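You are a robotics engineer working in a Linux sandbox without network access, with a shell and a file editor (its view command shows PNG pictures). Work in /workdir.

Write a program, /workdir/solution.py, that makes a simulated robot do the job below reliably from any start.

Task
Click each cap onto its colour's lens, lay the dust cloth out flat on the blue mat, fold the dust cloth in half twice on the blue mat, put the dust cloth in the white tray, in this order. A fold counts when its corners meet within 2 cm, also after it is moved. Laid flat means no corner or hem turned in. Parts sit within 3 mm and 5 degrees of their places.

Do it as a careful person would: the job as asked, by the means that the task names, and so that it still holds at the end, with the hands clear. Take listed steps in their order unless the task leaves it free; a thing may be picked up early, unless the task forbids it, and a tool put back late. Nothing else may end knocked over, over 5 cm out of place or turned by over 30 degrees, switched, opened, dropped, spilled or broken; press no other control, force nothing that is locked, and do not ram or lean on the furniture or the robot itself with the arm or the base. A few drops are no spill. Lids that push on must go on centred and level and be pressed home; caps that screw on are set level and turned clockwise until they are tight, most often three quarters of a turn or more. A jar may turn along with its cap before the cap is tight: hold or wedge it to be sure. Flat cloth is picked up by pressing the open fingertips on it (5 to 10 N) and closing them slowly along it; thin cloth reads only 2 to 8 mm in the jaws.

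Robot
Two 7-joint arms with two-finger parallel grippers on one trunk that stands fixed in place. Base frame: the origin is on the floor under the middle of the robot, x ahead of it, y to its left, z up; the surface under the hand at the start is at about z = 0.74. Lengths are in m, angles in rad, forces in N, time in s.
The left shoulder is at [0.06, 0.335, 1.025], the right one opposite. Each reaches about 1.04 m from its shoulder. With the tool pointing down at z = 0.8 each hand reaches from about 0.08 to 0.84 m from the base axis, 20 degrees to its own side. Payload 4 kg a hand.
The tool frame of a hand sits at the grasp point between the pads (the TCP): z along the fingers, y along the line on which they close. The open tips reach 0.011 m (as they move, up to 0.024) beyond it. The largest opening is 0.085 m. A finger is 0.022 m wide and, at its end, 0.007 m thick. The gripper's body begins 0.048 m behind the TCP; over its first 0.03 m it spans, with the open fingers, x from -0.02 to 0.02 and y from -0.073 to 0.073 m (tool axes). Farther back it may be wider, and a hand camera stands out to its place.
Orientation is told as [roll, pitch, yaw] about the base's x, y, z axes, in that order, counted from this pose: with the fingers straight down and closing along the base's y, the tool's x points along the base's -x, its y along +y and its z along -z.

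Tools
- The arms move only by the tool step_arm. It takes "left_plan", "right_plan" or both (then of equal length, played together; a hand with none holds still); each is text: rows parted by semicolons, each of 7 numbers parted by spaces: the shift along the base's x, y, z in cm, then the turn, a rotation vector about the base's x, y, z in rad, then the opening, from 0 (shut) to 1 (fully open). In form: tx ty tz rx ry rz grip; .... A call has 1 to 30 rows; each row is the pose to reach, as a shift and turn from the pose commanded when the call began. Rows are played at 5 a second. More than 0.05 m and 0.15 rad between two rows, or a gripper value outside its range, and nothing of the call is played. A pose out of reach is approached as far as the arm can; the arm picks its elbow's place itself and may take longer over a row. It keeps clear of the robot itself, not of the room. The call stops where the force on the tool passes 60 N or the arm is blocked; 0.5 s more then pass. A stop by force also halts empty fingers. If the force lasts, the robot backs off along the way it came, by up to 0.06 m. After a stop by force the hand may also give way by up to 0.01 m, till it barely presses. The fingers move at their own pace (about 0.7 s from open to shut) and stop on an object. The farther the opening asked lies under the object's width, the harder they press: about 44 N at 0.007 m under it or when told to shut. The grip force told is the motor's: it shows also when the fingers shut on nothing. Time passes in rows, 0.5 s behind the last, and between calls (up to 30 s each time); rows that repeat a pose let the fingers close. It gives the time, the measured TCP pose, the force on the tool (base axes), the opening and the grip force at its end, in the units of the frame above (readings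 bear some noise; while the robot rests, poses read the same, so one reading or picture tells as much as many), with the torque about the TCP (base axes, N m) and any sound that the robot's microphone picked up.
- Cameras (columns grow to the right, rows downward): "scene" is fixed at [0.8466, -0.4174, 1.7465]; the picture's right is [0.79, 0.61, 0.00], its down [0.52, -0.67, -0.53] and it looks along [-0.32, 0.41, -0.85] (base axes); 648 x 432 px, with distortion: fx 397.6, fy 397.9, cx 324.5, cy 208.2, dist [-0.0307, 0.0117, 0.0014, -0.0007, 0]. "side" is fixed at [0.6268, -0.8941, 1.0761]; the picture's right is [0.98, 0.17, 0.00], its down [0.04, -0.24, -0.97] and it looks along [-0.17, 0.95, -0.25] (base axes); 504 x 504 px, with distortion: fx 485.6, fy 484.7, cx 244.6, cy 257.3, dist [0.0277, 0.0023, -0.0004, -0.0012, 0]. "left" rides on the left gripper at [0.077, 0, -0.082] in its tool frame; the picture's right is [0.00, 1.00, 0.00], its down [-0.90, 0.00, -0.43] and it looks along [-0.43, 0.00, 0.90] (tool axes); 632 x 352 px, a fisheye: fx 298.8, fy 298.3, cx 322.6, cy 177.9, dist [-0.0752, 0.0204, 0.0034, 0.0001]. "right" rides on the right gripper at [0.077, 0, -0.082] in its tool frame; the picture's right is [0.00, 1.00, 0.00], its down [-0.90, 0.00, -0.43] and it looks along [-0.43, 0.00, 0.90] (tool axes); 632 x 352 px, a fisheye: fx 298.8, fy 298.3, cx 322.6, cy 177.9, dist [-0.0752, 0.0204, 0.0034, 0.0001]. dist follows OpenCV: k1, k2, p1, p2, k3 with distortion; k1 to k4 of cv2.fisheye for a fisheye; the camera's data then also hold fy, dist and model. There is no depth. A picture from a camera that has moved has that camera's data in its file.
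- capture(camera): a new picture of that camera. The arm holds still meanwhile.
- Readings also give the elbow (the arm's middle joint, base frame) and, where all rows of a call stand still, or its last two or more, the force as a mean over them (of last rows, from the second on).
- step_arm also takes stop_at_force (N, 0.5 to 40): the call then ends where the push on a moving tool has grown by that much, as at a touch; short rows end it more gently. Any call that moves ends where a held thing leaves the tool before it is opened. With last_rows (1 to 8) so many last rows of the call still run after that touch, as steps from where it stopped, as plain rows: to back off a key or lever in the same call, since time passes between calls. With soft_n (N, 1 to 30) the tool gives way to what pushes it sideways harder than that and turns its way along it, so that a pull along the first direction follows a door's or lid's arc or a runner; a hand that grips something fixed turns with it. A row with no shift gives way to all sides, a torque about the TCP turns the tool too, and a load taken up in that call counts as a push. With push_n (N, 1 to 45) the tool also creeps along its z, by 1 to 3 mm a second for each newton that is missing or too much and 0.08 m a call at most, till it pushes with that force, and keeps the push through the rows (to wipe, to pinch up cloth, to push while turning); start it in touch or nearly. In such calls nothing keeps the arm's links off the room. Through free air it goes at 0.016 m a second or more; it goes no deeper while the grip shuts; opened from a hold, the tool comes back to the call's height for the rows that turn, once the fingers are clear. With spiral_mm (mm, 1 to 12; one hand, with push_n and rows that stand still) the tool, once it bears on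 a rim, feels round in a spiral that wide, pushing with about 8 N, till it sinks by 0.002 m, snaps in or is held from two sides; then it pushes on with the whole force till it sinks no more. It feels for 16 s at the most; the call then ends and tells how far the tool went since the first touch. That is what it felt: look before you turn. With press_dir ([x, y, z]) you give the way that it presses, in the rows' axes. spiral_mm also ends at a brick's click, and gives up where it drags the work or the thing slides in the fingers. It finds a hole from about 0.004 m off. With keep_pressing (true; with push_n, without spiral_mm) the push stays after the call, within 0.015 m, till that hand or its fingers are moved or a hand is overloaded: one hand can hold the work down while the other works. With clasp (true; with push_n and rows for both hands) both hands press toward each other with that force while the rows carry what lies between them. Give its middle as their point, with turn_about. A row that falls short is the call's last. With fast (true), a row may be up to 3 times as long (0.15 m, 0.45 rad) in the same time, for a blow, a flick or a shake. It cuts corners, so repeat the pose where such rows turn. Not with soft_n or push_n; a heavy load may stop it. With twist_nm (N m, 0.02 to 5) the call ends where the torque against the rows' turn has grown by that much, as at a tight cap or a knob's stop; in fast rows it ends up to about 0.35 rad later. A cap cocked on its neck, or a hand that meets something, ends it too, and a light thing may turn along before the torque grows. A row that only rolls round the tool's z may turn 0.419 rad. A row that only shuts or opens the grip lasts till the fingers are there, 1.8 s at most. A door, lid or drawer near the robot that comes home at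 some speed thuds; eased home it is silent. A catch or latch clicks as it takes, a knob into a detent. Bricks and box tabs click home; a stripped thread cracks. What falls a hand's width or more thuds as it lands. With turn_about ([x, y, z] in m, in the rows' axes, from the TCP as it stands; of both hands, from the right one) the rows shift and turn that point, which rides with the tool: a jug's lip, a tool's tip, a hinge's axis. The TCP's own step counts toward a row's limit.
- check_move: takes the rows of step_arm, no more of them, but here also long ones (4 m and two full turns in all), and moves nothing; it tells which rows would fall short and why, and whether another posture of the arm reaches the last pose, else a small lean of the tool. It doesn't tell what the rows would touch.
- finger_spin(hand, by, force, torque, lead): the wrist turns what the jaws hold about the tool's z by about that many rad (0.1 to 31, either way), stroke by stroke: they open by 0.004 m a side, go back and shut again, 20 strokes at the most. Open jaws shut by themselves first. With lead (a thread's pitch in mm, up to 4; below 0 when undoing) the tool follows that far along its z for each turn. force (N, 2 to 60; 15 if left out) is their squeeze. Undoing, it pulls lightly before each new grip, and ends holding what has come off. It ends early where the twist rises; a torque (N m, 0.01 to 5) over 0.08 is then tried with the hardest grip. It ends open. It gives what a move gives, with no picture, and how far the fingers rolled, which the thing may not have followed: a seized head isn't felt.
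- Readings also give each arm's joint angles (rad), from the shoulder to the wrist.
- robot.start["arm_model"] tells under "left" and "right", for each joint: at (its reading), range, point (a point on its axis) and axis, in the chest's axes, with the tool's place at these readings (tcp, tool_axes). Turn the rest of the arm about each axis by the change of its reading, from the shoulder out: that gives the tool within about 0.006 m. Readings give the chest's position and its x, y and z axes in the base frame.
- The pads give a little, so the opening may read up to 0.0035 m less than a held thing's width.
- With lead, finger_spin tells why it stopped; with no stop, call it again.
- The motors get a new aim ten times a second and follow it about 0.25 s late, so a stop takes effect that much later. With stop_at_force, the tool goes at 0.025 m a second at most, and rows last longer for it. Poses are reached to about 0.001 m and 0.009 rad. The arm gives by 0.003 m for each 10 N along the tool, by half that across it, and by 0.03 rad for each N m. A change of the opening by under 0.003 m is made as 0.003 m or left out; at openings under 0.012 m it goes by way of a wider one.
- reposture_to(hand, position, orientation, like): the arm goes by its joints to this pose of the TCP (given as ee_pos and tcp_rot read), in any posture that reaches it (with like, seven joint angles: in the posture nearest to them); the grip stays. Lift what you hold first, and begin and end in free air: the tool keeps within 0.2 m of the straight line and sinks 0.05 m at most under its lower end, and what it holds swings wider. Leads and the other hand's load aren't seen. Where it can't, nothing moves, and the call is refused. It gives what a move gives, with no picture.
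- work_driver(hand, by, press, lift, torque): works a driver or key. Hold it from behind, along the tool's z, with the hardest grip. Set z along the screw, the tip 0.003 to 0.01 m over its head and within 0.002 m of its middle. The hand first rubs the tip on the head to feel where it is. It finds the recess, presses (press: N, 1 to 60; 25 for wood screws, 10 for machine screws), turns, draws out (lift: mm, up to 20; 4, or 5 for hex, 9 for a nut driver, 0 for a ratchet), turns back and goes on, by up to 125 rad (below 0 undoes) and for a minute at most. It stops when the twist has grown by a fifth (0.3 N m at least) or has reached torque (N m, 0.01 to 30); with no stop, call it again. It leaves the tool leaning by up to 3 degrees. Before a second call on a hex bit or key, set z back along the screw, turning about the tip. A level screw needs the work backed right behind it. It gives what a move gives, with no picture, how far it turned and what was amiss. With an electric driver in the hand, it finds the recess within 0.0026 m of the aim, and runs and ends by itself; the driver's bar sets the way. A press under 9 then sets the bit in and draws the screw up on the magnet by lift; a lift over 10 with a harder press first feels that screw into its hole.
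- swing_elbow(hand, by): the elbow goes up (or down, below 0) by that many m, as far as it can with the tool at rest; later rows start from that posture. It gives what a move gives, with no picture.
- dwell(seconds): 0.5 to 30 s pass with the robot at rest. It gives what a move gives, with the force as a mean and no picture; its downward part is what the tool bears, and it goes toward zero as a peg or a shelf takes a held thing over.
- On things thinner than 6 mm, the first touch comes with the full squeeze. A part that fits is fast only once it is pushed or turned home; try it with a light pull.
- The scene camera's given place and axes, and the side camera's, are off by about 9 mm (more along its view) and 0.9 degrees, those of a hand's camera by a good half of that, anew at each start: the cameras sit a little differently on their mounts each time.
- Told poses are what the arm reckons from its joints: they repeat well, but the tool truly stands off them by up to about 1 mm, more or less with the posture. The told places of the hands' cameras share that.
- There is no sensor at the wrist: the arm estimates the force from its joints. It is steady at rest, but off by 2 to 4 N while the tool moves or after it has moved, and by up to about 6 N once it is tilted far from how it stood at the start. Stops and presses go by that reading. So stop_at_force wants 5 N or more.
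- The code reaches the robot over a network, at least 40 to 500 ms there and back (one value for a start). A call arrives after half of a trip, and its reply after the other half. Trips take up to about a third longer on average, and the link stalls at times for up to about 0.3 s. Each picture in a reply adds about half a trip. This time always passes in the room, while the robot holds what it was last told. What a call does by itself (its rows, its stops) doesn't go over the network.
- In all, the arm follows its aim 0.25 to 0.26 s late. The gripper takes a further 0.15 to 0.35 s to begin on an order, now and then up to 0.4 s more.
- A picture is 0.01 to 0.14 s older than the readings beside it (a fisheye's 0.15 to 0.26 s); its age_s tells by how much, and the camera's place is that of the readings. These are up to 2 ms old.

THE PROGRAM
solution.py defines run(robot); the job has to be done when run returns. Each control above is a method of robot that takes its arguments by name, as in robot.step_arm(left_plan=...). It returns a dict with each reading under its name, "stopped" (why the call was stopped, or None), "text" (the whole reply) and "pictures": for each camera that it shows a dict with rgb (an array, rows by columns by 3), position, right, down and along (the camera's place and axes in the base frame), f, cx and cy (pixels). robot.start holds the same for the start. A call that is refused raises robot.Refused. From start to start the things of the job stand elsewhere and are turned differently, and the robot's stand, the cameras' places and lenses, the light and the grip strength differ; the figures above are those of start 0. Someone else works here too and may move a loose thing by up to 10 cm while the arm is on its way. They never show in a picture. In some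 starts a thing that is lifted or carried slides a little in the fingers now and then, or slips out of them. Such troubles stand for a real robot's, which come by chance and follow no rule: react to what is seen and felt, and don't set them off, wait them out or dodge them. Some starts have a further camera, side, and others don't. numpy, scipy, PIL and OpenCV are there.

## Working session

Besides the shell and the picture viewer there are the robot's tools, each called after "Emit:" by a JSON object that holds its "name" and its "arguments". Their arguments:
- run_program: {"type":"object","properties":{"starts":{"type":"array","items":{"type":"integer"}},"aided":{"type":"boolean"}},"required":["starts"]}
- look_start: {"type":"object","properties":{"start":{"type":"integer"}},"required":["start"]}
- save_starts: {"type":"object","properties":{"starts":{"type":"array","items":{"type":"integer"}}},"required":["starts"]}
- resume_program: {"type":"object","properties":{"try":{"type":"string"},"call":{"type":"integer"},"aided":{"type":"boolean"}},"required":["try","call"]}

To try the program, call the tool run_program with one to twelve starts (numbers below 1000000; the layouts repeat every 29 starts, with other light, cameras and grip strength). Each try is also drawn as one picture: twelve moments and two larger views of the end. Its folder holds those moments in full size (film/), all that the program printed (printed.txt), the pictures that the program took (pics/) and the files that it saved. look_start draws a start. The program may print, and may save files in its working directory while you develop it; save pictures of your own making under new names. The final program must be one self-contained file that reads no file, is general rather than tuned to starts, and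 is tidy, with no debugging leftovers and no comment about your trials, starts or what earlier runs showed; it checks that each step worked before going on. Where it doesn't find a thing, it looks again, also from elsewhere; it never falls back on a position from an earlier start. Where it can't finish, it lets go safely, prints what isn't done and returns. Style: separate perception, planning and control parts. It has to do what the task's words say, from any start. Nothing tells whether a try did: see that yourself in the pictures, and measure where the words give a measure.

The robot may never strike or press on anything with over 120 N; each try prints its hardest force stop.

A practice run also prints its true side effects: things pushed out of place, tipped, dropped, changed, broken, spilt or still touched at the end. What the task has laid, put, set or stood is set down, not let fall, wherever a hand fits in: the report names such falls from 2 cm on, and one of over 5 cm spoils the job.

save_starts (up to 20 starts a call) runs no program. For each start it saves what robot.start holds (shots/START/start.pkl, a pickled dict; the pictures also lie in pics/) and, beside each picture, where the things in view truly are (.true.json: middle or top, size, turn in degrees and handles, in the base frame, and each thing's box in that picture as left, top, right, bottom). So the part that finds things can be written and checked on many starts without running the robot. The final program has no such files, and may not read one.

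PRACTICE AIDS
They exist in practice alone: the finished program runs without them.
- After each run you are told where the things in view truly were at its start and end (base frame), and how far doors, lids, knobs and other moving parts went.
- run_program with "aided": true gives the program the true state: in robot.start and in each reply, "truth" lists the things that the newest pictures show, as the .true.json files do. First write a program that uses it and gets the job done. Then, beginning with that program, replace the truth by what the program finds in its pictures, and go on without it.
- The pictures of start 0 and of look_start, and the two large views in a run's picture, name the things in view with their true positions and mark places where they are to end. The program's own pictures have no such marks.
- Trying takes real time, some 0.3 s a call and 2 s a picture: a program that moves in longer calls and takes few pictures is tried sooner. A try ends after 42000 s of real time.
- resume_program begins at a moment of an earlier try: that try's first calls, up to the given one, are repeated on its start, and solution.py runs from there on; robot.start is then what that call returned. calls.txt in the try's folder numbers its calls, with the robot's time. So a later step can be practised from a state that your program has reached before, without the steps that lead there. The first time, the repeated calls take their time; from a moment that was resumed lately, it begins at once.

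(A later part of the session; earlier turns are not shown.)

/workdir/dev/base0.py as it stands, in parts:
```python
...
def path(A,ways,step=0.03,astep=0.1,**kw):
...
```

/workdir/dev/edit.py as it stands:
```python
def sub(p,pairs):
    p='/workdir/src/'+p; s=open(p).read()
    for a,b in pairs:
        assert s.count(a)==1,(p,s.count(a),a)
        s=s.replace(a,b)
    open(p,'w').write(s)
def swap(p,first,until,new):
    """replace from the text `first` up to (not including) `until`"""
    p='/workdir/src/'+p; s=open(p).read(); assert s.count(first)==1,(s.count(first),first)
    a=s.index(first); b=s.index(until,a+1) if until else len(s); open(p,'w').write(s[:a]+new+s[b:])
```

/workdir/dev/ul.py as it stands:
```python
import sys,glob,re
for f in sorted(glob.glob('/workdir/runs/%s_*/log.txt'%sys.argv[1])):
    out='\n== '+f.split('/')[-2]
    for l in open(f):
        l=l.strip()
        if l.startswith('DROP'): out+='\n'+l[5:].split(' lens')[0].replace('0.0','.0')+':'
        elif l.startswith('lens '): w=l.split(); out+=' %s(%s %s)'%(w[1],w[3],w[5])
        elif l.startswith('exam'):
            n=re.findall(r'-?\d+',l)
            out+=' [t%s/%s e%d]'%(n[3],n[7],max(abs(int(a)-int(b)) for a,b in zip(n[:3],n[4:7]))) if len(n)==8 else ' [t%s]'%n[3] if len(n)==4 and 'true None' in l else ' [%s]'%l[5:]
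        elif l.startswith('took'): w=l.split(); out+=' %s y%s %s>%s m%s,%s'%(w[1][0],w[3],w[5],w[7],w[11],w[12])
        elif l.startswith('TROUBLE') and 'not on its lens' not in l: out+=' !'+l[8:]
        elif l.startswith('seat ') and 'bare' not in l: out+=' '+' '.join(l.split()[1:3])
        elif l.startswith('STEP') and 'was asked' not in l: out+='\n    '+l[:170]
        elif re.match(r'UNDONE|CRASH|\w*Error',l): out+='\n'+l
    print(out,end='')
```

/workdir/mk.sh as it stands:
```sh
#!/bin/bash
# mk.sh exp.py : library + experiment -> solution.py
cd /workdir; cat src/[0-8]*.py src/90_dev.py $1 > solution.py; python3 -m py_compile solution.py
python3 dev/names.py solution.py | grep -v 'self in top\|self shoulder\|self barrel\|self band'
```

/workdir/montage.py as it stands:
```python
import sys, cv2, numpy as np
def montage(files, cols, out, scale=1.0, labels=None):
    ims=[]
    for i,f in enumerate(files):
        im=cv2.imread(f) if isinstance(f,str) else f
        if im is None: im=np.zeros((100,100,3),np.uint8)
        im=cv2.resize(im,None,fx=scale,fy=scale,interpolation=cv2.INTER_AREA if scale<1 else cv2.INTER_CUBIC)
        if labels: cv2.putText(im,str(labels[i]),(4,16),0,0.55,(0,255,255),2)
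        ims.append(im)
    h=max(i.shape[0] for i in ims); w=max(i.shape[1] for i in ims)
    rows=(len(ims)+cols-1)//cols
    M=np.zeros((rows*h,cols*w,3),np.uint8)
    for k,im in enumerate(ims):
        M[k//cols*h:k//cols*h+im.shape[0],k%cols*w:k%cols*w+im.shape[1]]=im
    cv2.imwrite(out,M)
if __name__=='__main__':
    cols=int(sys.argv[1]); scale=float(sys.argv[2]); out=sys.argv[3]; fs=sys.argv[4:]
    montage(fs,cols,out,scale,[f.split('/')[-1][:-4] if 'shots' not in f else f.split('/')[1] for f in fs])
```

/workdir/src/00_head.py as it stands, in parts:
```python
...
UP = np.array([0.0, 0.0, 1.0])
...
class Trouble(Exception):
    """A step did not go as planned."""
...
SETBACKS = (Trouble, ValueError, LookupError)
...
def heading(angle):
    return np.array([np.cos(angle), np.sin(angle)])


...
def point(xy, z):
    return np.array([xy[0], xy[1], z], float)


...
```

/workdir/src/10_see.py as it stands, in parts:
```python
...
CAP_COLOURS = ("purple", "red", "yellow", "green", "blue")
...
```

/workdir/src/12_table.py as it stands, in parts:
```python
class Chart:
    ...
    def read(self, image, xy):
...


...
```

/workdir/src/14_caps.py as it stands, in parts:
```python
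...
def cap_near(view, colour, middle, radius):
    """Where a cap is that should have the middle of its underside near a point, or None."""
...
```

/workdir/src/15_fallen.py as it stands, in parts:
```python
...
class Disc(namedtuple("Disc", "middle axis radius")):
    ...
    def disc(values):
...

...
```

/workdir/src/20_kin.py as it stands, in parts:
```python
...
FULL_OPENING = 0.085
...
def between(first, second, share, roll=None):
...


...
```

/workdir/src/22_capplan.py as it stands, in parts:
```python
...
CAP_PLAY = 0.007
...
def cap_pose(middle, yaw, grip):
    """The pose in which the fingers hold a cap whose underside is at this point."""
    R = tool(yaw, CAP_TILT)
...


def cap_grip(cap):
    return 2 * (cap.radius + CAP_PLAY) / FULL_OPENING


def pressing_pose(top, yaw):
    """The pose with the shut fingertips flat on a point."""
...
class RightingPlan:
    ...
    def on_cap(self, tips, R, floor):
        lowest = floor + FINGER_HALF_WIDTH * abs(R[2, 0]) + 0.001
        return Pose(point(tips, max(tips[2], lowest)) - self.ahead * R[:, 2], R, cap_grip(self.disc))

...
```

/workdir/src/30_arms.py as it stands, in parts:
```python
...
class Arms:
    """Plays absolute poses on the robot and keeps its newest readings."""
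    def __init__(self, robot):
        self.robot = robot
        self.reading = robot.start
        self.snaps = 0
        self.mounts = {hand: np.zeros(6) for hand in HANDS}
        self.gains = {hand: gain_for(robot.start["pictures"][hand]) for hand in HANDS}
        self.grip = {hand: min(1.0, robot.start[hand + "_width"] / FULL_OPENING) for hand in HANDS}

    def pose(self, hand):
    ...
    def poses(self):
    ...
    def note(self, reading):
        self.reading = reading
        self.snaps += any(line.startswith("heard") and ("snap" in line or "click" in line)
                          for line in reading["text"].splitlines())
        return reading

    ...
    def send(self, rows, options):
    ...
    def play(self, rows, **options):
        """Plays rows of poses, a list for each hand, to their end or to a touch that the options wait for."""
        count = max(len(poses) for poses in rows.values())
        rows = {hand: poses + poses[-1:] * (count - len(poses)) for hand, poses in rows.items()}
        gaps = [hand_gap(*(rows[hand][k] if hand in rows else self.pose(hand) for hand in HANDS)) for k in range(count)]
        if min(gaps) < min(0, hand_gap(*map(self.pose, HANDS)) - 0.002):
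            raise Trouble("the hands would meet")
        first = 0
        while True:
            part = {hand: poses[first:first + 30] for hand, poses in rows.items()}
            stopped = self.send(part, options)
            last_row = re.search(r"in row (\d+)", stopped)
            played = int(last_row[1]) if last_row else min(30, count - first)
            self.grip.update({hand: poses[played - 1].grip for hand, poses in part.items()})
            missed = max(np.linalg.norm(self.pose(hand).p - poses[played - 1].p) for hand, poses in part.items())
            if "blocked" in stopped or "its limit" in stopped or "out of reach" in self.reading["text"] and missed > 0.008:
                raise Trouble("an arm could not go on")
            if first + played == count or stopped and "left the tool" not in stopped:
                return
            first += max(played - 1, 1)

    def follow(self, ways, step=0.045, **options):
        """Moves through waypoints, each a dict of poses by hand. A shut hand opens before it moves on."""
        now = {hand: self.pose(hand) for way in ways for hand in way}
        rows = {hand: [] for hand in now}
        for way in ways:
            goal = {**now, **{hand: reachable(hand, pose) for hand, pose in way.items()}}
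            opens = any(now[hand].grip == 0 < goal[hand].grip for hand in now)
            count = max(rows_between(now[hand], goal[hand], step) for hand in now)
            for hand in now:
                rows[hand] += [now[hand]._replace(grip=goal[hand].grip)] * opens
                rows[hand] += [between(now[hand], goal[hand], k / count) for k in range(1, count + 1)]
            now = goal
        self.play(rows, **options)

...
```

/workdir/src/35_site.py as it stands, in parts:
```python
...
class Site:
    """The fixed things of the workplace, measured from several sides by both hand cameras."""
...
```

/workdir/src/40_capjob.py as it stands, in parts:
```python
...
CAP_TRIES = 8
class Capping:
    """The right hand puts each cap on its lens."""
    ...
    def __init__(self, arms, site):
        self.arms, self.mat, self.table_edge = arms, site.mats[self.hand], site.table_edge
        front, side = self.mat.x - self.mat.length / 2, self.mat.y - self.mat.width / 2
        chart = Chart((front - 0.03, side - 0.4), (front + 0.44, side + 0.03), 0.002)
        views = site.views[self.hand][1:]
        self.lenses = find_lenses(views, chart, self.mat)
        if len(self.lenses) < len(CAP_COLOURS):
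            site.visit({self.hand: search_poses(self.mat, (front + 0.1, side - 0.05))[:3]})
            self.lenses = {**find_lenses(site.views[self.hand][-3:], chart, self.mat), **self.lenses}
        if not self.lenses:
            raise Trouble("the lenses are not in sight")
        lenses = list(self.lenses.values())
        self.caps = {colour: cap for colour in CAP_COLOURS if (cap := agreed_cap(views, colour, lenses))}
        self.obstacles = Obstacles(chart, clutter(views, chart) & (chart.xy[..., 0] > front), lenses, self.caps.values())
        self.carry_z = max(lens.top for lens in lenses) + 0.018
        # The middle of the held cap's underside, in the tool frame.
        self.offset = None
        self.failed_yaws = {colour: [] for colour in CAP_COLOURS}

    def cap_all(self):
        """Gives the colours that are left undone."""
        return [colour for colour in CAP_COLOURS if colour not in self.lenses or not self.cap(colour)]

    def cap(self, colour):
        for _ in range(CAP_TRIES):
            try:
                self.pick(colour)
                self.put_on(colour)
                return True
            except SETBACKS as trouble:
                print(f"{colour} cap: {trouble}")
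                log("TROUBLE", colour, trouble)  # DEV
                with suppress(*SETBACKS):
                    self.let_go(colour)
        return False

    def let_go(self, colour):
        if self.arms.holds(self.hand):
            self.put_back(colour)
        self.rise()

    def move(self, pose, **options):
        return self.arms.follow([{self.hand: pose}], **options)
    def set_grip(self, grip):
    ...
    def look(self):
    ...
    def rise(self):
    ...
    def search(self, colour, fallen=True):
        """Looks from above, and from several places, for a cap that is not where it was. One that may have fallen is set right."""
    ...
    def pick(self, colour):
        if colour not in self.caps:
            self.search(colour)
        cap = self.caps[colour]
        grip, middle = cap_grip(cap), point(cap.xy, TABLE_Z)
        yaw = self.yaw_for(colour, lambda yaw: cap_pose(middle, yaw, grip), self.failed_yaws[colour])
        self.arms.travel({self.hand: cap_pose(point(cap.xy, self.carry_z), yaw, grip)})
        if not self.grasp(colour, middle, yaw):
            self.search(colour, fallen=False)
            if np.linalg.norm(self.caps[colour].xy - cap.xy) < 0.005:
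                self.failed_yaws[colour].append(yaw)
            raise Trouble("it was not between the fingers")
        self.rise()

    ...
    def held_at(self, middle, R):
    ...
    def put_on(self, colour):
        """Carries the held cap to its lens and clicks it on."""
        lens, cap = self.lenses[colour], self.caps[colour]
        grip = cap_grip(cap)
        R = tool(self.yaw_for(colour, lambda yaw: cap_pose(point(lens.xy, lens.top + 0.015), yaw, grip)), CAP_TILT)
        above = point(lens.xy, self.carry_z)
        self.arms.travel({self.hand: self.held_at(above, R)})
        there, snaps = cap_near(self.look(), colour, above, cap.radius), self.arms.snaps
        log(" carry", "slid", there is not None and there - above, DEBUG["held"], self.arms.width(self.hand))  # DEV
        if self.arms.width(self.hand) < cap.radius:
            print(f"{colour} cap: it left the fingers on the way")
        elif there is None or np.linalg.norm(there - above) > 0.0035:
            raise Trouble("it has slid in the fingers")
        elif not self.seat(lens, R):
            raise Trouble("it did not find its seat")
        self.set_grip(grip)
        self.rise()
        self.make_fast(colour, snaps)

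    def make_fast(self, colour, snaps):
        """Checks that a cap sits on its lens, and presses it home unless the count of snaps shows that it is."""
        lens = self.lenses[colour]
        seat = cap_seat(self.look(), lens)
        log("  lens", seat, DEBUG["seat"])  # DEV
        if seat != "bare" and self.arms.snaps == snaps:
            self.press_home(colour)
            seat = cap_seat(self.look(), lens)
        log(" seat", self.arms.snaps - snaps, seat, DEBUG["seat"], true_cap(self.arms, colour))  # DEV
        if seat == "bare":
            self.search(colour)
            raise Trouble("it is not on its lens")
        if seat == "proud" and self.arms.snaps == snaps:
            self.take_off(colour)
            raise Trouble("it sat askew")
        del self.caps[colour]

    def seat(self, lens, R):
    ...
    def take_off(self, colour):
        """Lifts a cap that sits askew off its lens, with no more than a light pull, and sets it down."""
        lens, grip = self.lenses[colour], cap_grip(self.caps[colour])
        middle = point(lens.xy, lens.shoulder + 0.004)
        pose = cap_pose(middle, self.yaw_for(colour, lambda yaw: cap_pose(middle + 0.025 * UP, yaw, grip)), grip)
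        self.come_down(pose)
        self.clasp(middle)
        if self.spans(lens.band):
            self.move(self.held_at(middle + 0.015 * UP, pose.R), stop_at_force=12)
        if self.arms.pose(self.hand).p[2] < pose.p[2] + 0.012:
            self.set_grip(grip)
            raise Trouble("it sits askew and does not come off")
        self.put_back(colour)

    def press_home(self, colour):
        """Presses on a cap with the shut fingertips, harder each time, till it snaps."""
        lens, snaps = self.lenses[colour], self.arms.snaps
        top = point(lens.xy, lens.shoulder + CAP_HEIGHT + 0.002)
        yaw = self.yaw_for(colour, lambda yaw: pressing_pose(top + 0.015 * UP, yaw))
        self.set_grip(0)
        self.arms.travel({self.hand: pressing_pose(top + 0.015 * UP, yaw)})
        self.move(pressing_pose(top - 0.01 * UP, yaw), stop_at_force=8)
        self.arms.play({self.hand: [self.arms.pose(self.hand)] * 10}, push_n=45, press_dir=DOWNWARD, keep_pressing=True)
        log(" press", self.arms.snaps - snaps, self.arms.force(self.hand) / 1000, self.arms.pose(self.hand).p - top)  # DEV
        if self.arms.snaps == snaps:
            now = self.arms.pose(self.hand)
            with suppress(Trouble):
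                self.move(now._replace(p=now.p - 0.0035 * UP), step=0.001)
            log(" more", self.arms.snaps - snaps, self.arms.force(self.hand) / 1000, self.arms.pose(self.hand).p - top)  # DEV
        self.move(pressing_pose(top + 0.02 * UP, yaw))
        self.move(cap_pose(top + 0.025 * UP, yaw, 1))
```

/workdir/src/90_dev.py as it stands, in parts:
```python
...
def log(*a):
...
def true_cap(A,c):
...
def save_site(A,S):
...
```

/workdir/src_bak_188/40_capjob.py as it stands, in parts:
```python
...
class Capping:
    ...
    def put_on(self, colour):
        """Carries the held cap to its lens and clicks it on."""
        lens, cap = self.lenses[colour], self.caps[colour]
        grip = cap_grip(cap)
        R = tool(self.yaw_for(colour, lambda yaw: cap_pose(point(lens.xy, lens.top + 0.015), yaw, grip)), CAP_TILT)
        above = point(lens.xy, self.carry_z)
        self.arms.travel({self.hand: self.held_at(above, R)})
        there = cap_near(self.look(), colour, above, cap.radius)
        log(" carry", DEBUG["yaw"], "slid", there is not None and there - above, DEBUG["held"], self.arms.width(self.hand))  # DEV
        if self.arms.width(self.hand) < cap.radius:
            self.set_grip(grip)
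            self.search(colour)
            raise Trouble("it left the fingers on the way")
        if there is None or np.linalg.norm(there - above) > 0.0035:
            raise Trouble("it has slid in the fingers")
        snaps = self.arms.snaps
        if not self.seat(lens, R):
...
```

Emit:
{"name": "run_program", "arguments": {"starts": [338,340,341,342], "aided": true}}

```text
start 338: the program ran to its end; ended at 754 s after 432 calls; force stops 0; side effects: none; picture: runs/204_start338/film.png
truly, at the start (base frame, m): purple lens cap middle [0.697, -0.362, 0.746], turned -93.0 degrees; red lens cap middle [0.475, -0.321, 0.746], turned 180.0 degrees; yellow lens cap middle [0.464, -0.442, 0.746], turned -165.0 degrees; green lens cap middle [0.627, -0.381, 0.746], turned 180.0 degrees; blue lens cap middle [0.546, -0.368, 0.746], turned -74.0 degrees; dust cloth middle [0.65, 0.018, 0.751], its own corners [[0.575, -0.207, 0.743], [0.704, -0.106, 0.743], [0.732, 0.238, 0.761], [0.619, 0.142, 0.743]], 38% lying open; blue mat top [0.675, 0.04, 0.742], turned -90.0 degrees; white tray top [0.661, 0.414, 0.744], turned -90.0 degrees; chamber cover middle [0.58, -0.52, 0.757], turned -90.0 degrees; scrap tray middle [0.72, -0.52, 0.751], turned -90.0 degrees
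truly, at the end (base frame, m): purple lens cap middle [0.503, -0.27, 0.776], turned 82.0 degrees; red lens cap middle [0.555, -0.27, 0.782], turned 168.0 degrees; yellow lens cap middle [0.611, -0.27, 0.79], turned -134.0 degrees; green lens cap middle [0.67, -0.27, 0.778], turned -178.0 degrees; blue lens cap middle [0.733, -0.27, 0.786], turned -178.0 degrees; dust cloth middle [0.65, 0.018, 0.751], its own corners [[0.575, -0.207, 0.743], [0.704, -0.106, 0.743], [0.732, 0.238, 0.761], [0.619, 0.142, 0.743]], 38% lying open; blue mat top [0.675, 0.04, 0.742], turned -90.0 degrees; white tray top [0.661, 0.414, 0.744], turned -90.0 degrees; microscope leaflet middle [0.901, -0.44, 0.873], turned 90.0 degrees; scrap tray middle [0.72, -0.52, 0.751], turned -90.0 degrees; white tray middle [0.661, 0.414, 0.755], turned -90.0 degrees; chamber cover middle [0.58, -0.52, 0.757], turned -90.0 degrees; yellow patch plug middle [1.137, -0.093, 0.746], turned 90.0 degrees
purple cap: it left the fingers on the way
purple cap: it is not on its lens
red cap: it left the fingers on the way
red cap: it is not on its lens
yellow cap: it left the fingers on the way
yellow cap: it is not on its lens
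green cap: it left the fingers on the way
blue cap: it left the fingers on the way
blue cap: it is not on its lens

start 340: the program ran to its end; ended at 582 s after 380 calls; force stops 0; side effects: none; picture: runs/204_start340/film.png
truly, at the start (base frame, m): purple lens cap middle [0.69, -0.371, 0.746], turned 178.0 degrees; red lens cap middle [0.614, -0.418, 0.746], turned 17.0 degrees; yellow lens cap middle [0.455, -0.388, 0.746], turned -31.0 degrees; green lens cap middle [0.677, -0.439, 0.746], turned -78.0 degrees; blue lens cap middle [0.513, -0.452, 0.746], turned -177.0 degrees; dust cloth middle [0.7, -0.01, 0.751], its own corners [[0.552, -0.195, 0.743], [0.706, -0.146, 0.743], [0.856, 0.166, 0.761], [0.714, 0.117, 0.743]], 39% lying open; blue mat top [0.675, -0.01, 0.742], turned -90.0 degrees; white tray top [0.629, 0.379, 0.744], turned -88.0 degrees; white tray middle [0.629, 0.379, 0.755], turned -88.0 degrees; chamber cover middle [0.58, -0.57, 0.757], turned -90.0 degrees
truly, at the end (base frame, m): purple lens cap middle [0.503, -0.32, 0.776], turned 30.0 degrees; red lens cap middle [0.555, -0.32, 0.782], turned 21.0 degrees; yellow lens cap middle [0.611, -0.32, 0.79], turned 75.0 degrees; green lens cap middle [0.67, -0.32, 0.778], turned 38.0 degrees; blue lens cap middle [0.733, -0.32, 0.786], turned -71.0 degrees; dust cloth middle [0.7, -0.01, 0.751], its own corners [[0.552, -0.195, 0.743], [0.706, -0.146, 0.743], [0.856, 0.166, 0.761], [0.714, 0.117, 0.743]], 39% lying open; blue mat top [0.675, -0.01, 0.742], turned -90.0 degrees; white tray top [0.629, 0.379, 0.744], turned -88.0 degrees; microscope leaflet middle [0.901, -0.49, 0.873], turned 90.0 degrees; scrap tray middle [0.72, -0.57, 0.751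], turned -90.0 degrees; white tray middle [0.629, 0.379, 0.755], turned -88.0 degrees; chamber cover middle [0.58, -0.57, 0.757], turned -90.0 degrees; eyepiece cover middle [1.075, -0.43, 0.746], turned 90.0 degrees; yellow patch plug middle [1.137, -0.143, 0.746], turned 90.0 degrees
purple cap: it left the fingers on the way
purple cap: it is not on its lens
red cap: it left the fingers on the way
yellow cap: it left the fingers on the way
yellow cap: it is not on its lens
green cap: it left the fingers on the way
green cap: it is not on its lens
blue cap: it left the fingers on the way
blue cap: it is not on its lens

start 341: the program ran to its end; ended at 880 s after 541 calls; force stops 0; side effects: none; picture: runs/204_start341/film.png
truly, at the start (base frame, m): purple lens cap middle [0.686, -0.349, 0.746], turned -92.0 degrees; red lens cap middle [0.636, -0.276, 0.746], turned 179.0 degrees; yellow lens cap middle [0.502, -0.295, 0.746], turned 2.0 degrees; green lens cap middle [0.758, -0.297, 0.746], turned -171.0 degrees; blue lens cap middle [0.577, -0.314, 0.746], turned 171.0 degrees; dust cloth middle [0.655, 0.071, 0.751], its own corners [[0.531, -0.133, 0.743], [0.678, -0.063, 0.743], [0.788, 0.265, 0.762], [0.653, 0.198, 0.743]], 39% lying open; blue mat top [0.675, 0.09, 0.742], turned -90.0 degrees; white tray top [0.582, 0.48, 0.744], turned -90.0 degrees; chamber cover middle [0.58, -0.47, 0.757], turned -90.0 degrees
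truly, at the end (base frame, m): purple lens cap middle [0.503, -0.22, 0.776], turned -74.0 degrees; red lens cap middle [0.555, -0.22, 0.782], turned -62.0 degrees; yellow lens cap middle [0.611, -0.22, 0.791], turned 67.0 degrees; green lens cap middle [0.67, -0.22, 0.778], turned -147.0 degrees; blue lens cap middle [0.733, -0.22, 0.786], turned -69.0 degrees; dust cloth middle [0.655, 0.071, 0.751], its own corners [[0.53, -0.133, 0.743], [0.678, -0.063, 0.743], [0.788, 0.265, 0.762], [0.653, 0.198, 0.743]], 39% lying open; blue mat top [0.675, 0.09, 0.742], turned -90.0 degrees; white tray top [0.582, 0.48, 0.744], turned -90.0 degrees; microscope leaflet middle [0.901, -0.39, 0.873], turned 90.0 degrees; scrap tray middle [0.72, -0.47, 0.751], turned -90.0 degrees; white tray middle [0.582, 0.48, 0.755], turned -90.0 degrees; chamber cover middle [0.58, -0.47, 0.757], turned -90.0 degrees; yellow patch plug middle [1.137, -0.043, 0.746], turned 90.0 degrees
purple cap: it left the fingers on the way
purple cap: it is not on its lens
red cap: it left the fingers on the way
red cap: it is not on its lens
yellow cap: it left the fingers on the way
yellow cap: it is not on its lens
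green cap: it left the fingers on the way
green cap: it is not on its lens
blue cap: it left the fingers on the way
blue cap: it is not on its lens

start 342: the program ran to its end; ended at 601 s after 413 calls; force stops 0; side effects: lc cap red on the floor; picture: runs/204_start342/film.png
truly, at the start (base frame, m): purple lens cap middle [0.77, -0.499, 0.746], turned 80.0 degrees; red lens cap middle [0.753, -0.433, 0.746], turned 13.0 degrees; yellow lens cap middle [0.481, -0.471, 0.746], turned -97.0 degrees; green lens cap middle [0.671, -0.453, 0.746], turned 61.0 degrees; blue lens cap middle [0.569, -0.453, 0.746], turned -61.0 degrees; dust cloth middle [0.667, -0.033, 0.751], its own corners [[0.587, -0.256, 0.743], [0.718, -0.159, 0.743], [0.754, 0.185, 0.762], [0.638, 0.092, 0.743]], 38% lying open; blue mat top [0.675, -0.06, 0.742], turned -90.0 degrees; white tray top [0.698, 0.343, 0.744], turned -88.0 degrees; chamber cover middle [0.58, -0.62, 0.757], turned -90.0 degrees; scrap tray middle [0.72, -0.62, 0.751], turned -90.0 degrees
truly, at the end (base frame, m): purple lens cap middle [0.762, -0.516, 0.746], turned -28.0 degrees; red lens cap middle [0.572, -1.537, 0.006], turned -91.0 degrees; yellow lens cap middle [0.611, -0.37, 0.79], turned -8.0 degrees; green lens cap middle [0.67, -0.37, 0.778], turned -110.0 degrees; blue lens cap middle [0.733, -0.37, 0.786], turned 101.0 degrees; dust cloth middle [0.667, -0.033, 0.751], its own corners [[0.587, -0.256, 0.743], [0.718, -0.159, 0.743], [0.754, 0.185, 0.762], [0.638, 0.092, 0.743]], 38% lying open; blue mat top [0.675, -0.06, 0.742], turned -90.0 degrees; white tray top [0.698, 0.343, 0.744], turned -88.0 degrees; microscope leaflet middle [0.901, -0.54, 0.873],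 turned 90.0 degrees; scrap tray middle [0.72, -0.622, 0.751], turned -90.0 degrees; chamber cover middle [0.58, -0.62, 0.757], turned -90.0 degrees; white tray middle [0.698, 0.343, 0.755], turned -88.0 degrees
purple cap: a move was refused: row 1 steps farther than a row can; nothing moved
purple cap: it was not between the fingers
purple cap: it was not between the fingers
red cap: it left the fingers on the way
red cap: it is not in sight
red cap: it is not in sight
red cap: it is not in sight
yellow cap: it left the fingers on the way
yellow cap: it is not on its lens
green cap: it left the fingers on the way
green cap: it is not on its lens
blue cap: it left the fingers on the way
blue cap: it is not on its lens
```

```bash
cd /workdir && python3 dev/ul.py 204
```

```text
== 204_start338
purple .0400 ([627 -335 746] 180): bare(0.39 0.37) [t180/180 e1] T y1.7 0.6>-0.97 m6,7 [t90/90 e1] T y4.3 0.3>-0.97 m8,7 [t0/0 e1] home(1.20 0.89) 1 home
red .0550 ([493 -421 746] 180): bare(0.26 0.23) [t180/180 e1] T y-2.8 0.6>-0.97 m6,9 [t91/90 e1] T y4.3 0.3>-0.97 m8,7 [t0/0 e1] home(1.08 0.85) 1 home
yellow .0550 ([613 -397 754] 28): bare(0.25 0.21) [t18/28 e1] T y0.8 0.0>-0.30 m8,8 [t0/0 e1] home(1.02 0.68) 1 home
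green .0000 ([670 -270 779] 0): home(1.13 0.78) 1 home
blue .0050 ([679 -337 746] 180): bare(0.26 0.16) [t180/180 e2] T y1.4 0.6>-0.97 m3,6 [t90/90 e1] T y1.6 -0.6>0.60 m8,9 [t0/0 e1] home(1.06 0.76) 1 home
UNDONE ()
== 204_start340
purple .0050 ([514 -369 746] 180): bare(0.35 0.27) [t180/180 e2] T y1.7 0.6>-0.97 m7,8 [t92/90 e1] T y4.3 0.6>-0.97 m8,7 [t0/0 e2] home(1.05 0.88) 1 home
red .0000 ([555 -320 783] 0): home(1.04 0.83) 1 home
yellow .0200 ([552 -383 746] 0): bare(0.26 0.22) [t0/0 e2] home(1.08 0.95) 1 home
green .0300 None: bare(0.37 0.30) [t180] T y0.2 0.3>-0.97 m4,9 [t180] T y1.2 0.6>-0.97 m8,7 [t92/90 e1] T y4.3 0.3>-0.97 m7,6 [t0/0 e2] home(1.14 0.88) 1 home
blue .0120 ([650 -386 746] 0): bare(0.30 0.23) [t0/0 e1] home(1.12 0.83) 1 home
UNDONE ()
== 204_start341
purple .0050 ([562 -143 749] 4): bare(0.28 0.20) [t0/4 e1] T y-1.5 -0.6>-0.60 m-11,9 [t0/0 e1] home(1.00 0.75) 1 home
red .0200 ([677 -358 746] 180): bare(0.24 0.22) [t180/180 e1] T y-0.7 0.3>-0.97 m9,7 [t180/180 e1] T y1.3 0.6>-0.97 m8,5 [t90/90 e1] T y4.7 0.6>-0.97 m8,4 [t0/0 e1] home(1.01 0.70) 1 home
yellow .0200 ([461 -224 752] 159): bare(0.22 0.19) [t160/159 e1] T y-0.0 0.6>-0.97 m5,6 [t180] T y1.6 0.6>-0.97 m8,5 [t90/90 e1] T y1.6 -0.6>0.60 m8,8 [t0/0 e1] home(1.00 0.67) 1 home
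green .0120 ([728 -271 746] 180): bare(0.29 0.21) [t180/180 e2] T y1.6 0.3>-0.97 m9,5 [t180/180 e2] T y1.6 0.6>-0.97 m8,5 [t90/90 e0] T y1.6 -0.6>0.60 m8,8 [t0/24 e1] T y-1.5 -0.6>-0.60 m0,9 [t0/0 e1] home(1.00 0.76)
    STEP t=790.1  (heard: pop) r [0.6684, -0.2226, 0.8179] F[0.5, 0.4, 0.0] w0.0848 1 home
blue .0300 ([640 -296 746] 0): bare(0.26 0.22) [t0/0 e1] home(0.97 0.78) 1 home
UNDONE ()
== 204_start342 !purple a move was refused: row 1 steps farther than a row can; nothing moved !purple it was not between the fingers !purple it was not between the fingers
    STEP t=75.4  (heard: thud) r [0.6038, -0.3835, 0.8362] F[0.9, 0.2, 1.0] w0.0000
red .0550 ([569 -1537 9.0] 170): bare(0.24 0.24) !red it is not in sight !red it is not in sight !red it is not in sight
yellow .0300 ([576 -417 752] 159): bare(0.23 0.18) [t180/159 e1] T y1.5 0.6>-0.97 m2,7 [t180/180 e1] T y0.6 0.6>-0.97 m9,7 [t90/90 e1] T y4.3 0.6>-0.97 m8,7 [t0/0 e1] home(0.97 0.94) 1 home
green .0200 ([699 -517 746] 180): bare(0.35 0.27) [t180/180 e2] T y-1.3 0.3>-0.97 m8,5 [t180/180 e1] T y1.3 0.6>-0.97 m9,0 [t97/90 e3] T y4.3 0.3>-0.97 m8,-0 [t0/0 e1] home(1.02 0.74) 1 home
blue .0550 ([677 -480 746] 0): bare(0.24 0.20) [t0/0 e2] home(1.12 0.89) 1 home
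UNDONE (purple red)
```

```bash
cd /workdir && head -14 runs/204_start342/log.txt | cut -c1-260; sed -n 20,50p runs/204_start342/calls.txt | tr '\n' ';' | cut -c1-900; echo; grep -B8 -A3 "heard: pop" runs/204_start341/log.txt | cut -c1-220; grep -l "heard: pop\|heard:.*pop" runs/*/log.txt; grep -l "steps farther" runs/*/printed.txt
```

```text
 grasp [768 -501 740] [769 -499 740] 2328 0.83
TROUBLE purple a move was refused: row 1 steps farther than a row can; nothing moved
  STEP t=36.9 stopped in row 1 (right hand): the force on the tool changed by as much as was asked; the commanded pose now l  r [0.7641, -0.4968, 0.7756] F[-0.2, 0.8, 2.5] w0.0428
 grasp [768 -501 749] None 629 0.17
TROUBLE purple it was not between the fingers
  STEP t=47.1 stopped in row 1 (right hand): the force on the tool changed by as much as was asked; the commanded pose now l  r [0.7586, -0.5138, 0.7824] F[0.3, 0.8, 1.5] w0.0428
 grasp [761 -518 756] [757 -516 756] 822 0.38
TROUBLE purple it was not between the fingers
 grasp [752 -434 740] [752 -434 740] 2962 0.71
  STEP t=75.4  (heard: thud) r [0.6038, -0.3835, 0.8362] F[0.9, 0.2, 1.0] w0.0000
DROP red 0.0550 ([569 -1537 9.0] 170) lens [554 -371]
 carry slid False 2577 0.50 0.0000
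  lens bare barrel 0.24 joint 0.24
 seat 0 bare barrel 0.24 joint 0.24 ([572 -1537 6.0] 180)
20 27.8 s dwell;21 27.8 s capture;22 29.4 s step_arm;23 30.5 s dwell;24 30.5 s capture;25 31.6 s step_arm;26 32.2 s step_arm;27 33.0 s step_arm;28 34.3 s step_arm;29 35.1 s step_arm;30 36.9 s step_arm;31 37.9 s dwell;32 38.0 s capture;33 39.0 s step_arm;34 41.0 s step_arm;35 42.0 s dwell;36 42.1 s capture;37 43.1 s step_arm;38 44.8 s step_arm;39 45.6 s step_arm;40 47.1 s step_arm;41 48.1 s dwell;42 48.2 s capture;43 49.8 s step_arm;44 50.9 s dwell;45 50.9 s capture;46 52.5 s step_arm;47 53.5 s step_arm;48 55.8 s step_arm;49 56.9 s dwell;50 56.9 s capture;

  exam green ([674 -298 747] t0) true ([675 -298 746] 0)
TROUBLE green it is not on its lens
 grasp [674 -298 740] [675 -297 740] 4801 1.00
 carry slid [-0.1 0.1 0.0] 4953 0.88 0.0396
 push depth 0.0084 11.2000 ( [-0.0004, -0.0004, -0.0001]) 
  lens home barrel 1.00 joint 0.76
  STEP t=783.3 stopped in row 1 (right hand): the force on the tool changed by as much as was asked; the commanded pose now l  r [0.6696, -0.2196, 0.8096] F[0.5, -0.2, 1.8] w0.0000
 press 1 [-17.5 -4.4 44] [0.2 0.5 22]
  STEP t=790.1  (heard: pop) r [0.6684, -0.2226, 0.8179] F[0.5, 0.4, 0.0] w0.0848
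 seat 1 home barrel 1.06 joint 0.86 ([670 -220 778] 0)
 grasp [578 -321 740] [578 -320 740] 4991 0.92
DROP blue 0.0300 ([640 -296 746] 0) lens [733 -220]
runs/168_start1010/log.txt
runs/202_start334/log.txt
runs/204_start341/log.txt
runs/033_start0/printed.txt
runs/072_start10/printed.txt
runs/202_start334/printed.txt
runs/204_start342/printed.txt
```

```bash
cd /workdir && grep -B6 -A3 "heard:.*pop" runs/168_start1010/log.txt | cut -c1-200; ls runs/204_start342/pics | grep png | sed -n 12,20p | tr '\n' ' '; python3 montage.py 2 0.9 dev/m.png runs/204_start342/pics/0{24,32,36,42}_right.png 2>&1 | tail -1; ls runs/204_start342/film; ls runs/204_start342
```

```text
green ([750 -343] 0.0200) yaw -1.5 merit 8
 grasp [750 -343 740] [749 -341 740] 4945 0.88
 carry yaw -0.7 merit 8 slid [0.9 0.7 0.0] 5007 0.83 0.0400
 push depth 0.0079 2.1000 (uch: [0.0, -0.0001, -0.0055]) : it sank and bears again, or is held from tw
  STEP t=199.2 stopped in row 1 (right hand): the force on the tool changed by as much as was asked; the commanded pose now l  r [0.6688, -0.22, 0.809] F[0.8, -0.9, 2.6] w0.0000
 press 1 [-15.0 -6.1 44] [0.1 -0.7 22]
  STEP t=206.3  (heard: pop) r [0.6679, -0.2152, 0.8172] F[1.4, -0.9, -0.4] w0.0853
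 seat 1 home ([0.0 -0.0] bright 0.85 closed 0.92 0.94 0.91) ([670 -220 778] 0)
blue ([564 -327] 0.0218) yaw -1.4 merit 9
 grasp [564 -327 740] [564 -326 740] 1799 0.96
018_right.png 024_right.png 028_right.png 038_right.png 043_right.png 050_right.png 053_right.png 059_right.png 067_right.png [ WARN:0@0.019] global loadsave.cpp:275 findDecoder imread_('runs/204_start342/pics/042_right.png'): can't open/read file: check file path/integrity
00_0s.png
01_29s.png
02_53s.png
03_86s.png
04_111s.png
05_142s.png
06_177s.png
07_221s.png
08_276s.png
09_394s.png
10_494s.png
11_601s.png
calls.txt
film
film.png
log.txt
pics
printed.txt
site.pkl
solution.py
```

```bash
cd /workdir && python3 montage.py 2 0.9 dev/m.png runs/204_start342/pics/0{38,43,50,53}_right.png 2>&1 | tail -1; grep -n "holds\|left the tool" src/50_clothjob.py
```

```text
62:        aloft = [hand for hand in HANDS if self.arms.holds(hand) and tips_of(self.arms.pose(hand))[2] > MAT_Z + 0.05][:1]
84:        if not all(self.arms.holds(hand) for hand in ways[0]):
146:            if self.has_pleat(hand) or attempt >= 2 and self.arms.holds(hand):
172:            if self.arms.holds(hand):
271:        plan.note_holds({hand: tips_of(self.arms.pose(hand))[:2] for hand in HANDS})
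```

View /workdir/dev/m.png

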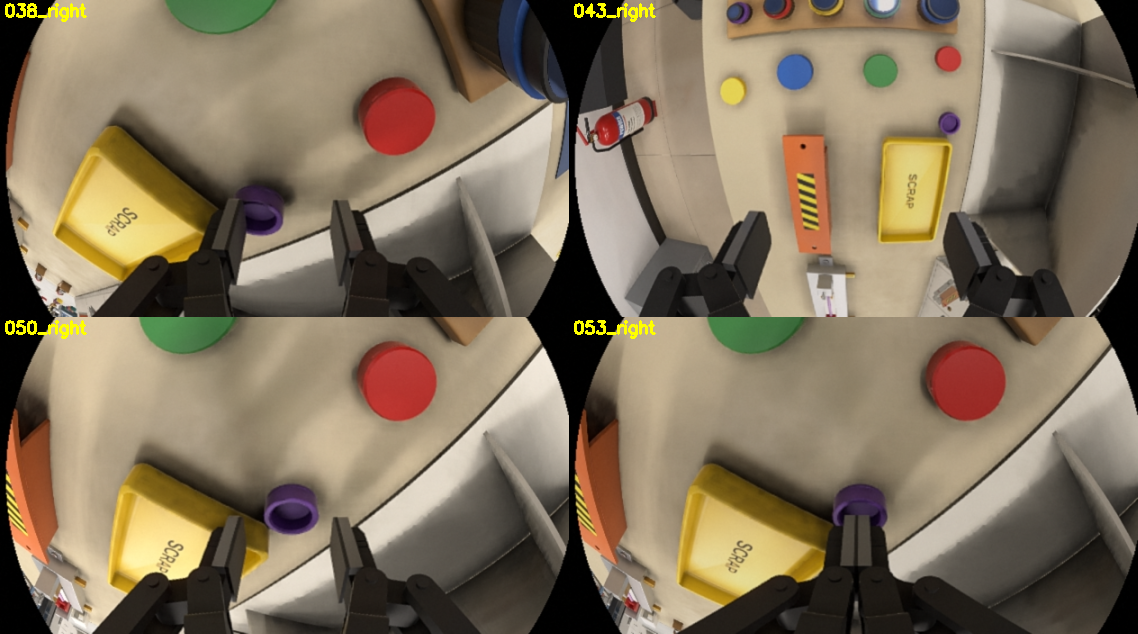

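```bash
cd /workdir && python3 - <<'E'
import sys; sys.path.insert(0,'dev')
from edit import *
sub('30_arms.py',[
('        self.snaps = 0\n','        self.snaps = self.pops = 0\n'),
('''        self.snaps += any(line.startswith("heard") and ("snap" in line or "click" in line)
                          for line in reading["text"].splitlines())
''','''        heard = " ".join(line for line in reading["text"].splitlines() if line.startswith("heard"))
        self.snaps += "snap" in heard or "click" in heard
        self.pops += "pop" in heard
''')])
swap('30_arms.py','        first = 0\n','    def follow(','''        while True:
            stopped = self.send({hand: poses[:30] for hand, poses in rows.items()}, options)
            last_row = re.search(r"in row (\\d+)", stopped)
            played = int(last_row[1]) if last_row else min(30, count)
            self.grip.update({hand: poses[played - 1].grip for hand, poses in rows.items()})
            missed = max(np.linalg.norm(self.pose(hand).p - poses[played - 1].p) for hand, poses in rows.items())
            if "blocked" in stopped or "its limit" in stopped or "out of reach" in self.reading["text"] and missed > 0.008:
                raise Trouble("an arm could not go on")
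            if played == count or stopped and "left the tool" not in stopped:
                return
            rows = {hand: [between(self.pose(hand), poses[played], 0.5), *poses[played:]] for hand, poses in rows.items()}
            count -= played - 1

''')
sub('22_capplan.py',[('''def cap_grip(cap):
    return 2 * (cap.radius + CAP_PLAY) / FULL_OPENING''','''def cap_grip(radius):
    return 2 * (radius + CAP_PLAY) / FULL_OPENING'''),('cap_grip(self.disc)','cap_grip(self.disc.radius)')])
s=open('src/40_capjob.py').read().replace('cap_grip(cap)','cap_grip(cap.radius)'); open('src/40_capjob.py','w').write(s)
swap('40_capjob.py','    def cap_all(self):','            except SETBACKS as trouble:','''    def cap_all(self):
        """Gives the colours that are left undone. The pop of a cap that comes loose calls for another round."""
        for _ in range(3):
            pops = self.arms.pops
            for colour in self.lenses:
                self.cap(colour)
            if self.arms.pops == pops:
                break
        return [colour for colour in CAP_COLOURS if colour not in self.capped]

    def cap(self, colour):
        for _ in range(CAP_TRIES):
            try:
                snaps = self.arms.snaps
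                if colour not in self.capped:
                    self.pick(colour)
                    self.put_on(colour)
                self.make_fast(colour, snaps)
                return
''')
sub('40_capjob.py',[
('''                    self.let_go(colour)
        return False
''','''                    self.let_go(colour)
'''),
('''        self.failed_yaws = {colour: [] for colour in CAP_COLOURS}
''','''        self.failed_yaws = {colour: [] for colour in CAP_COLOURS}
        self.capped = set()
'''),
('        there, snaps = cap_near(self.look(), colour, above, cap.radius), self.arms.snaps\n','        there = cap_near(self.look(), colour, above, cap.radius)\n'),
('''        self.rise()
        self.make_fast(colour, snaps)
''','''        self.rise()
'''),
('''        lens = self.lenses[colour]
        seat = cap_seat''','''        lens = self.lenses[colour]
        self.capped.discard(colour)
        seat = cap_seat'''),
('        del self.caps[colour]\n','        self.caps.pop(colour, None)\n        self.capped.add(colour)\n'),
('''        lens, grip = self.lenses[colour], cap_grip(self.caps[colour])
        middle = point(lens.xy, lens.shoulder + 0.004)
''','''        lens = self.lenses[colour]
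        middle, grip = point(lens.xy, lens.shoulder + 0.004), cap_grip(lens.band)
'''),
('''        self.move(pressing_pose(top + 0.02 * UP, yaw))
        self.move(cap_pose(top + 0.025 * UP, yaw, 1))
''','''        self.rise()
        self.move(cap_pose(point(lens.xy, self.carry_z), yaw, 1))
'''),
('self.search(colour, fallen=False)','self.search(colour, fallen=bool(self.failed_yaws[colour]))'),
])
E
grep -h "left the tool" runs/1[89]*/log.txt runs/0[3-9]*/printed.txt 2>/dev/null | cut -c1-220 | head -3; sed -n 55,75p src/30_arms.py
```

```text
            raise Trouble(f"a move was refused: {refusal}") from refusal
        log_step(self, rows, options)  # DEV
        return self.reading["stopped"] or ""

    def play(self, rows, **options):
        """Plays rows of poses, a list for each hand, to their end or to a touch that the options wait for."""
        count = max(len(poses) for poses in rows.values())
        rows = {hand: poses + poses[-1:] * (count - len(poses)) for hand, poses in rows.items()}
        gaps = [hand_gap(*(rows[hand][k] if hand in rows else self.pose(hand) for hand in HANDS)) for k in range(count)]
        if min(gaps) < min(0, hand_gap(*map(self.pose, HANDS)) - 0.002):
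            raise Trouble("the hands would meet")
        while True:
            stopped = self.send({hand: poses[:30] for hand, poses in rows.items()}, options)
            last_row = re.search(r"in row (\d+)", stopped)
            played = int(last_row[1]) if last_row else min(30, count)
            self.grip.update({hand: poses[played - 1].grip for hand, poses in rows.items()})
            missed = max(np.linalg.norm(self.pose(hand).p - poses[played - 1].p) for hand, poses in rows.items())
            if "blocked" in stopped or "its limit" in stopped or "out of reach" in self.reading["text"] and missed > 0.008:
                raise Trouble("an arm could not go on")
            if played == count or stopped and "left the tool" not in stopped:
                return
```

```bash
cd /workdir && python3 - <<'E'
import sys; sys.path.insert(0,'dev')
from edit import *
swap('30_arms.py','        while True:\n','    def follow(','''        for _ in range(20):
            stopped = self.send({hand: poses[:30] for hand, poses in rows.items()}, options)
            last_row = re.search(r"in row (\\d+)", stopped)
            played = int(last_row[1]) if last_row else min(30, count)
            rows, count = {hand: poses[played - 1:] for hand, poses in rows.items()}, count - played + 1
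            self.grip.update({hand: poses[0].grip for hand, poses in rows.items()})
            missed = max(np.linalg.norm(self.pose(hand).p - poses[0].p) for hand, poses in rows.items())
            if "left the tool" in stopped: log("  LEFT", played, count, missed, stopped[:90])  # DEV
            if "blocked" in stopped or "its limit" in stopped or "out of reach" in self.reading["text"] and missed > 0.008:
                break
            if count == 1 or stopped and "left the tool" not in stopped:
                return
        raise Trouble("an arm could not go on")

''')
E
cat > exp/u3.py <<'E'
_seat=Capping.seat
SPOILT=set()
def seat(self,lens,R):
    if lens in SPOILT: return _seat(self,lens,R)
    SPOILT.add(lens); A=self.arms; rng=np.random.default_rng(int(A.reading['time_s']*1000))
    off=rng.uniform(0.002,0.007); d=off*heading(rng.uniform(0,6.3))
    self.move(self.held_at(point(lens.xy+d,lens.top+0.001),R)); self.set_grip(cap_grip(lens.band)); self.rise(); A.note(A.robot.capture(camera='right')) if 0 else A.look('right'); A.look('right')
    c=[k for k,l in self.lenses.items() if l is lens][0]
    log('DROP',c,off,true_cap(A,c),'lens',lens.xy); return True
Capping.seat=seat
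def run(robot):
    try:
        A=Arms(robot); S=Site(A); save_site(A,S); log('UNDONE',Capping(A,S).cap_all())
    except Exception as e:
        import traceback; log('CRASH',traceback.format_exc()[-900:])
CAP_TRIES=4
E
sed -i "s/r'UNDONE|CRASH/r'LEFT|UNDONE|CRASH/" dev/ul.py; ./mk.sh exp/u3.py | grep -v "ATTR? self \(axis\|radius\)"
```

```text
(no output)
```

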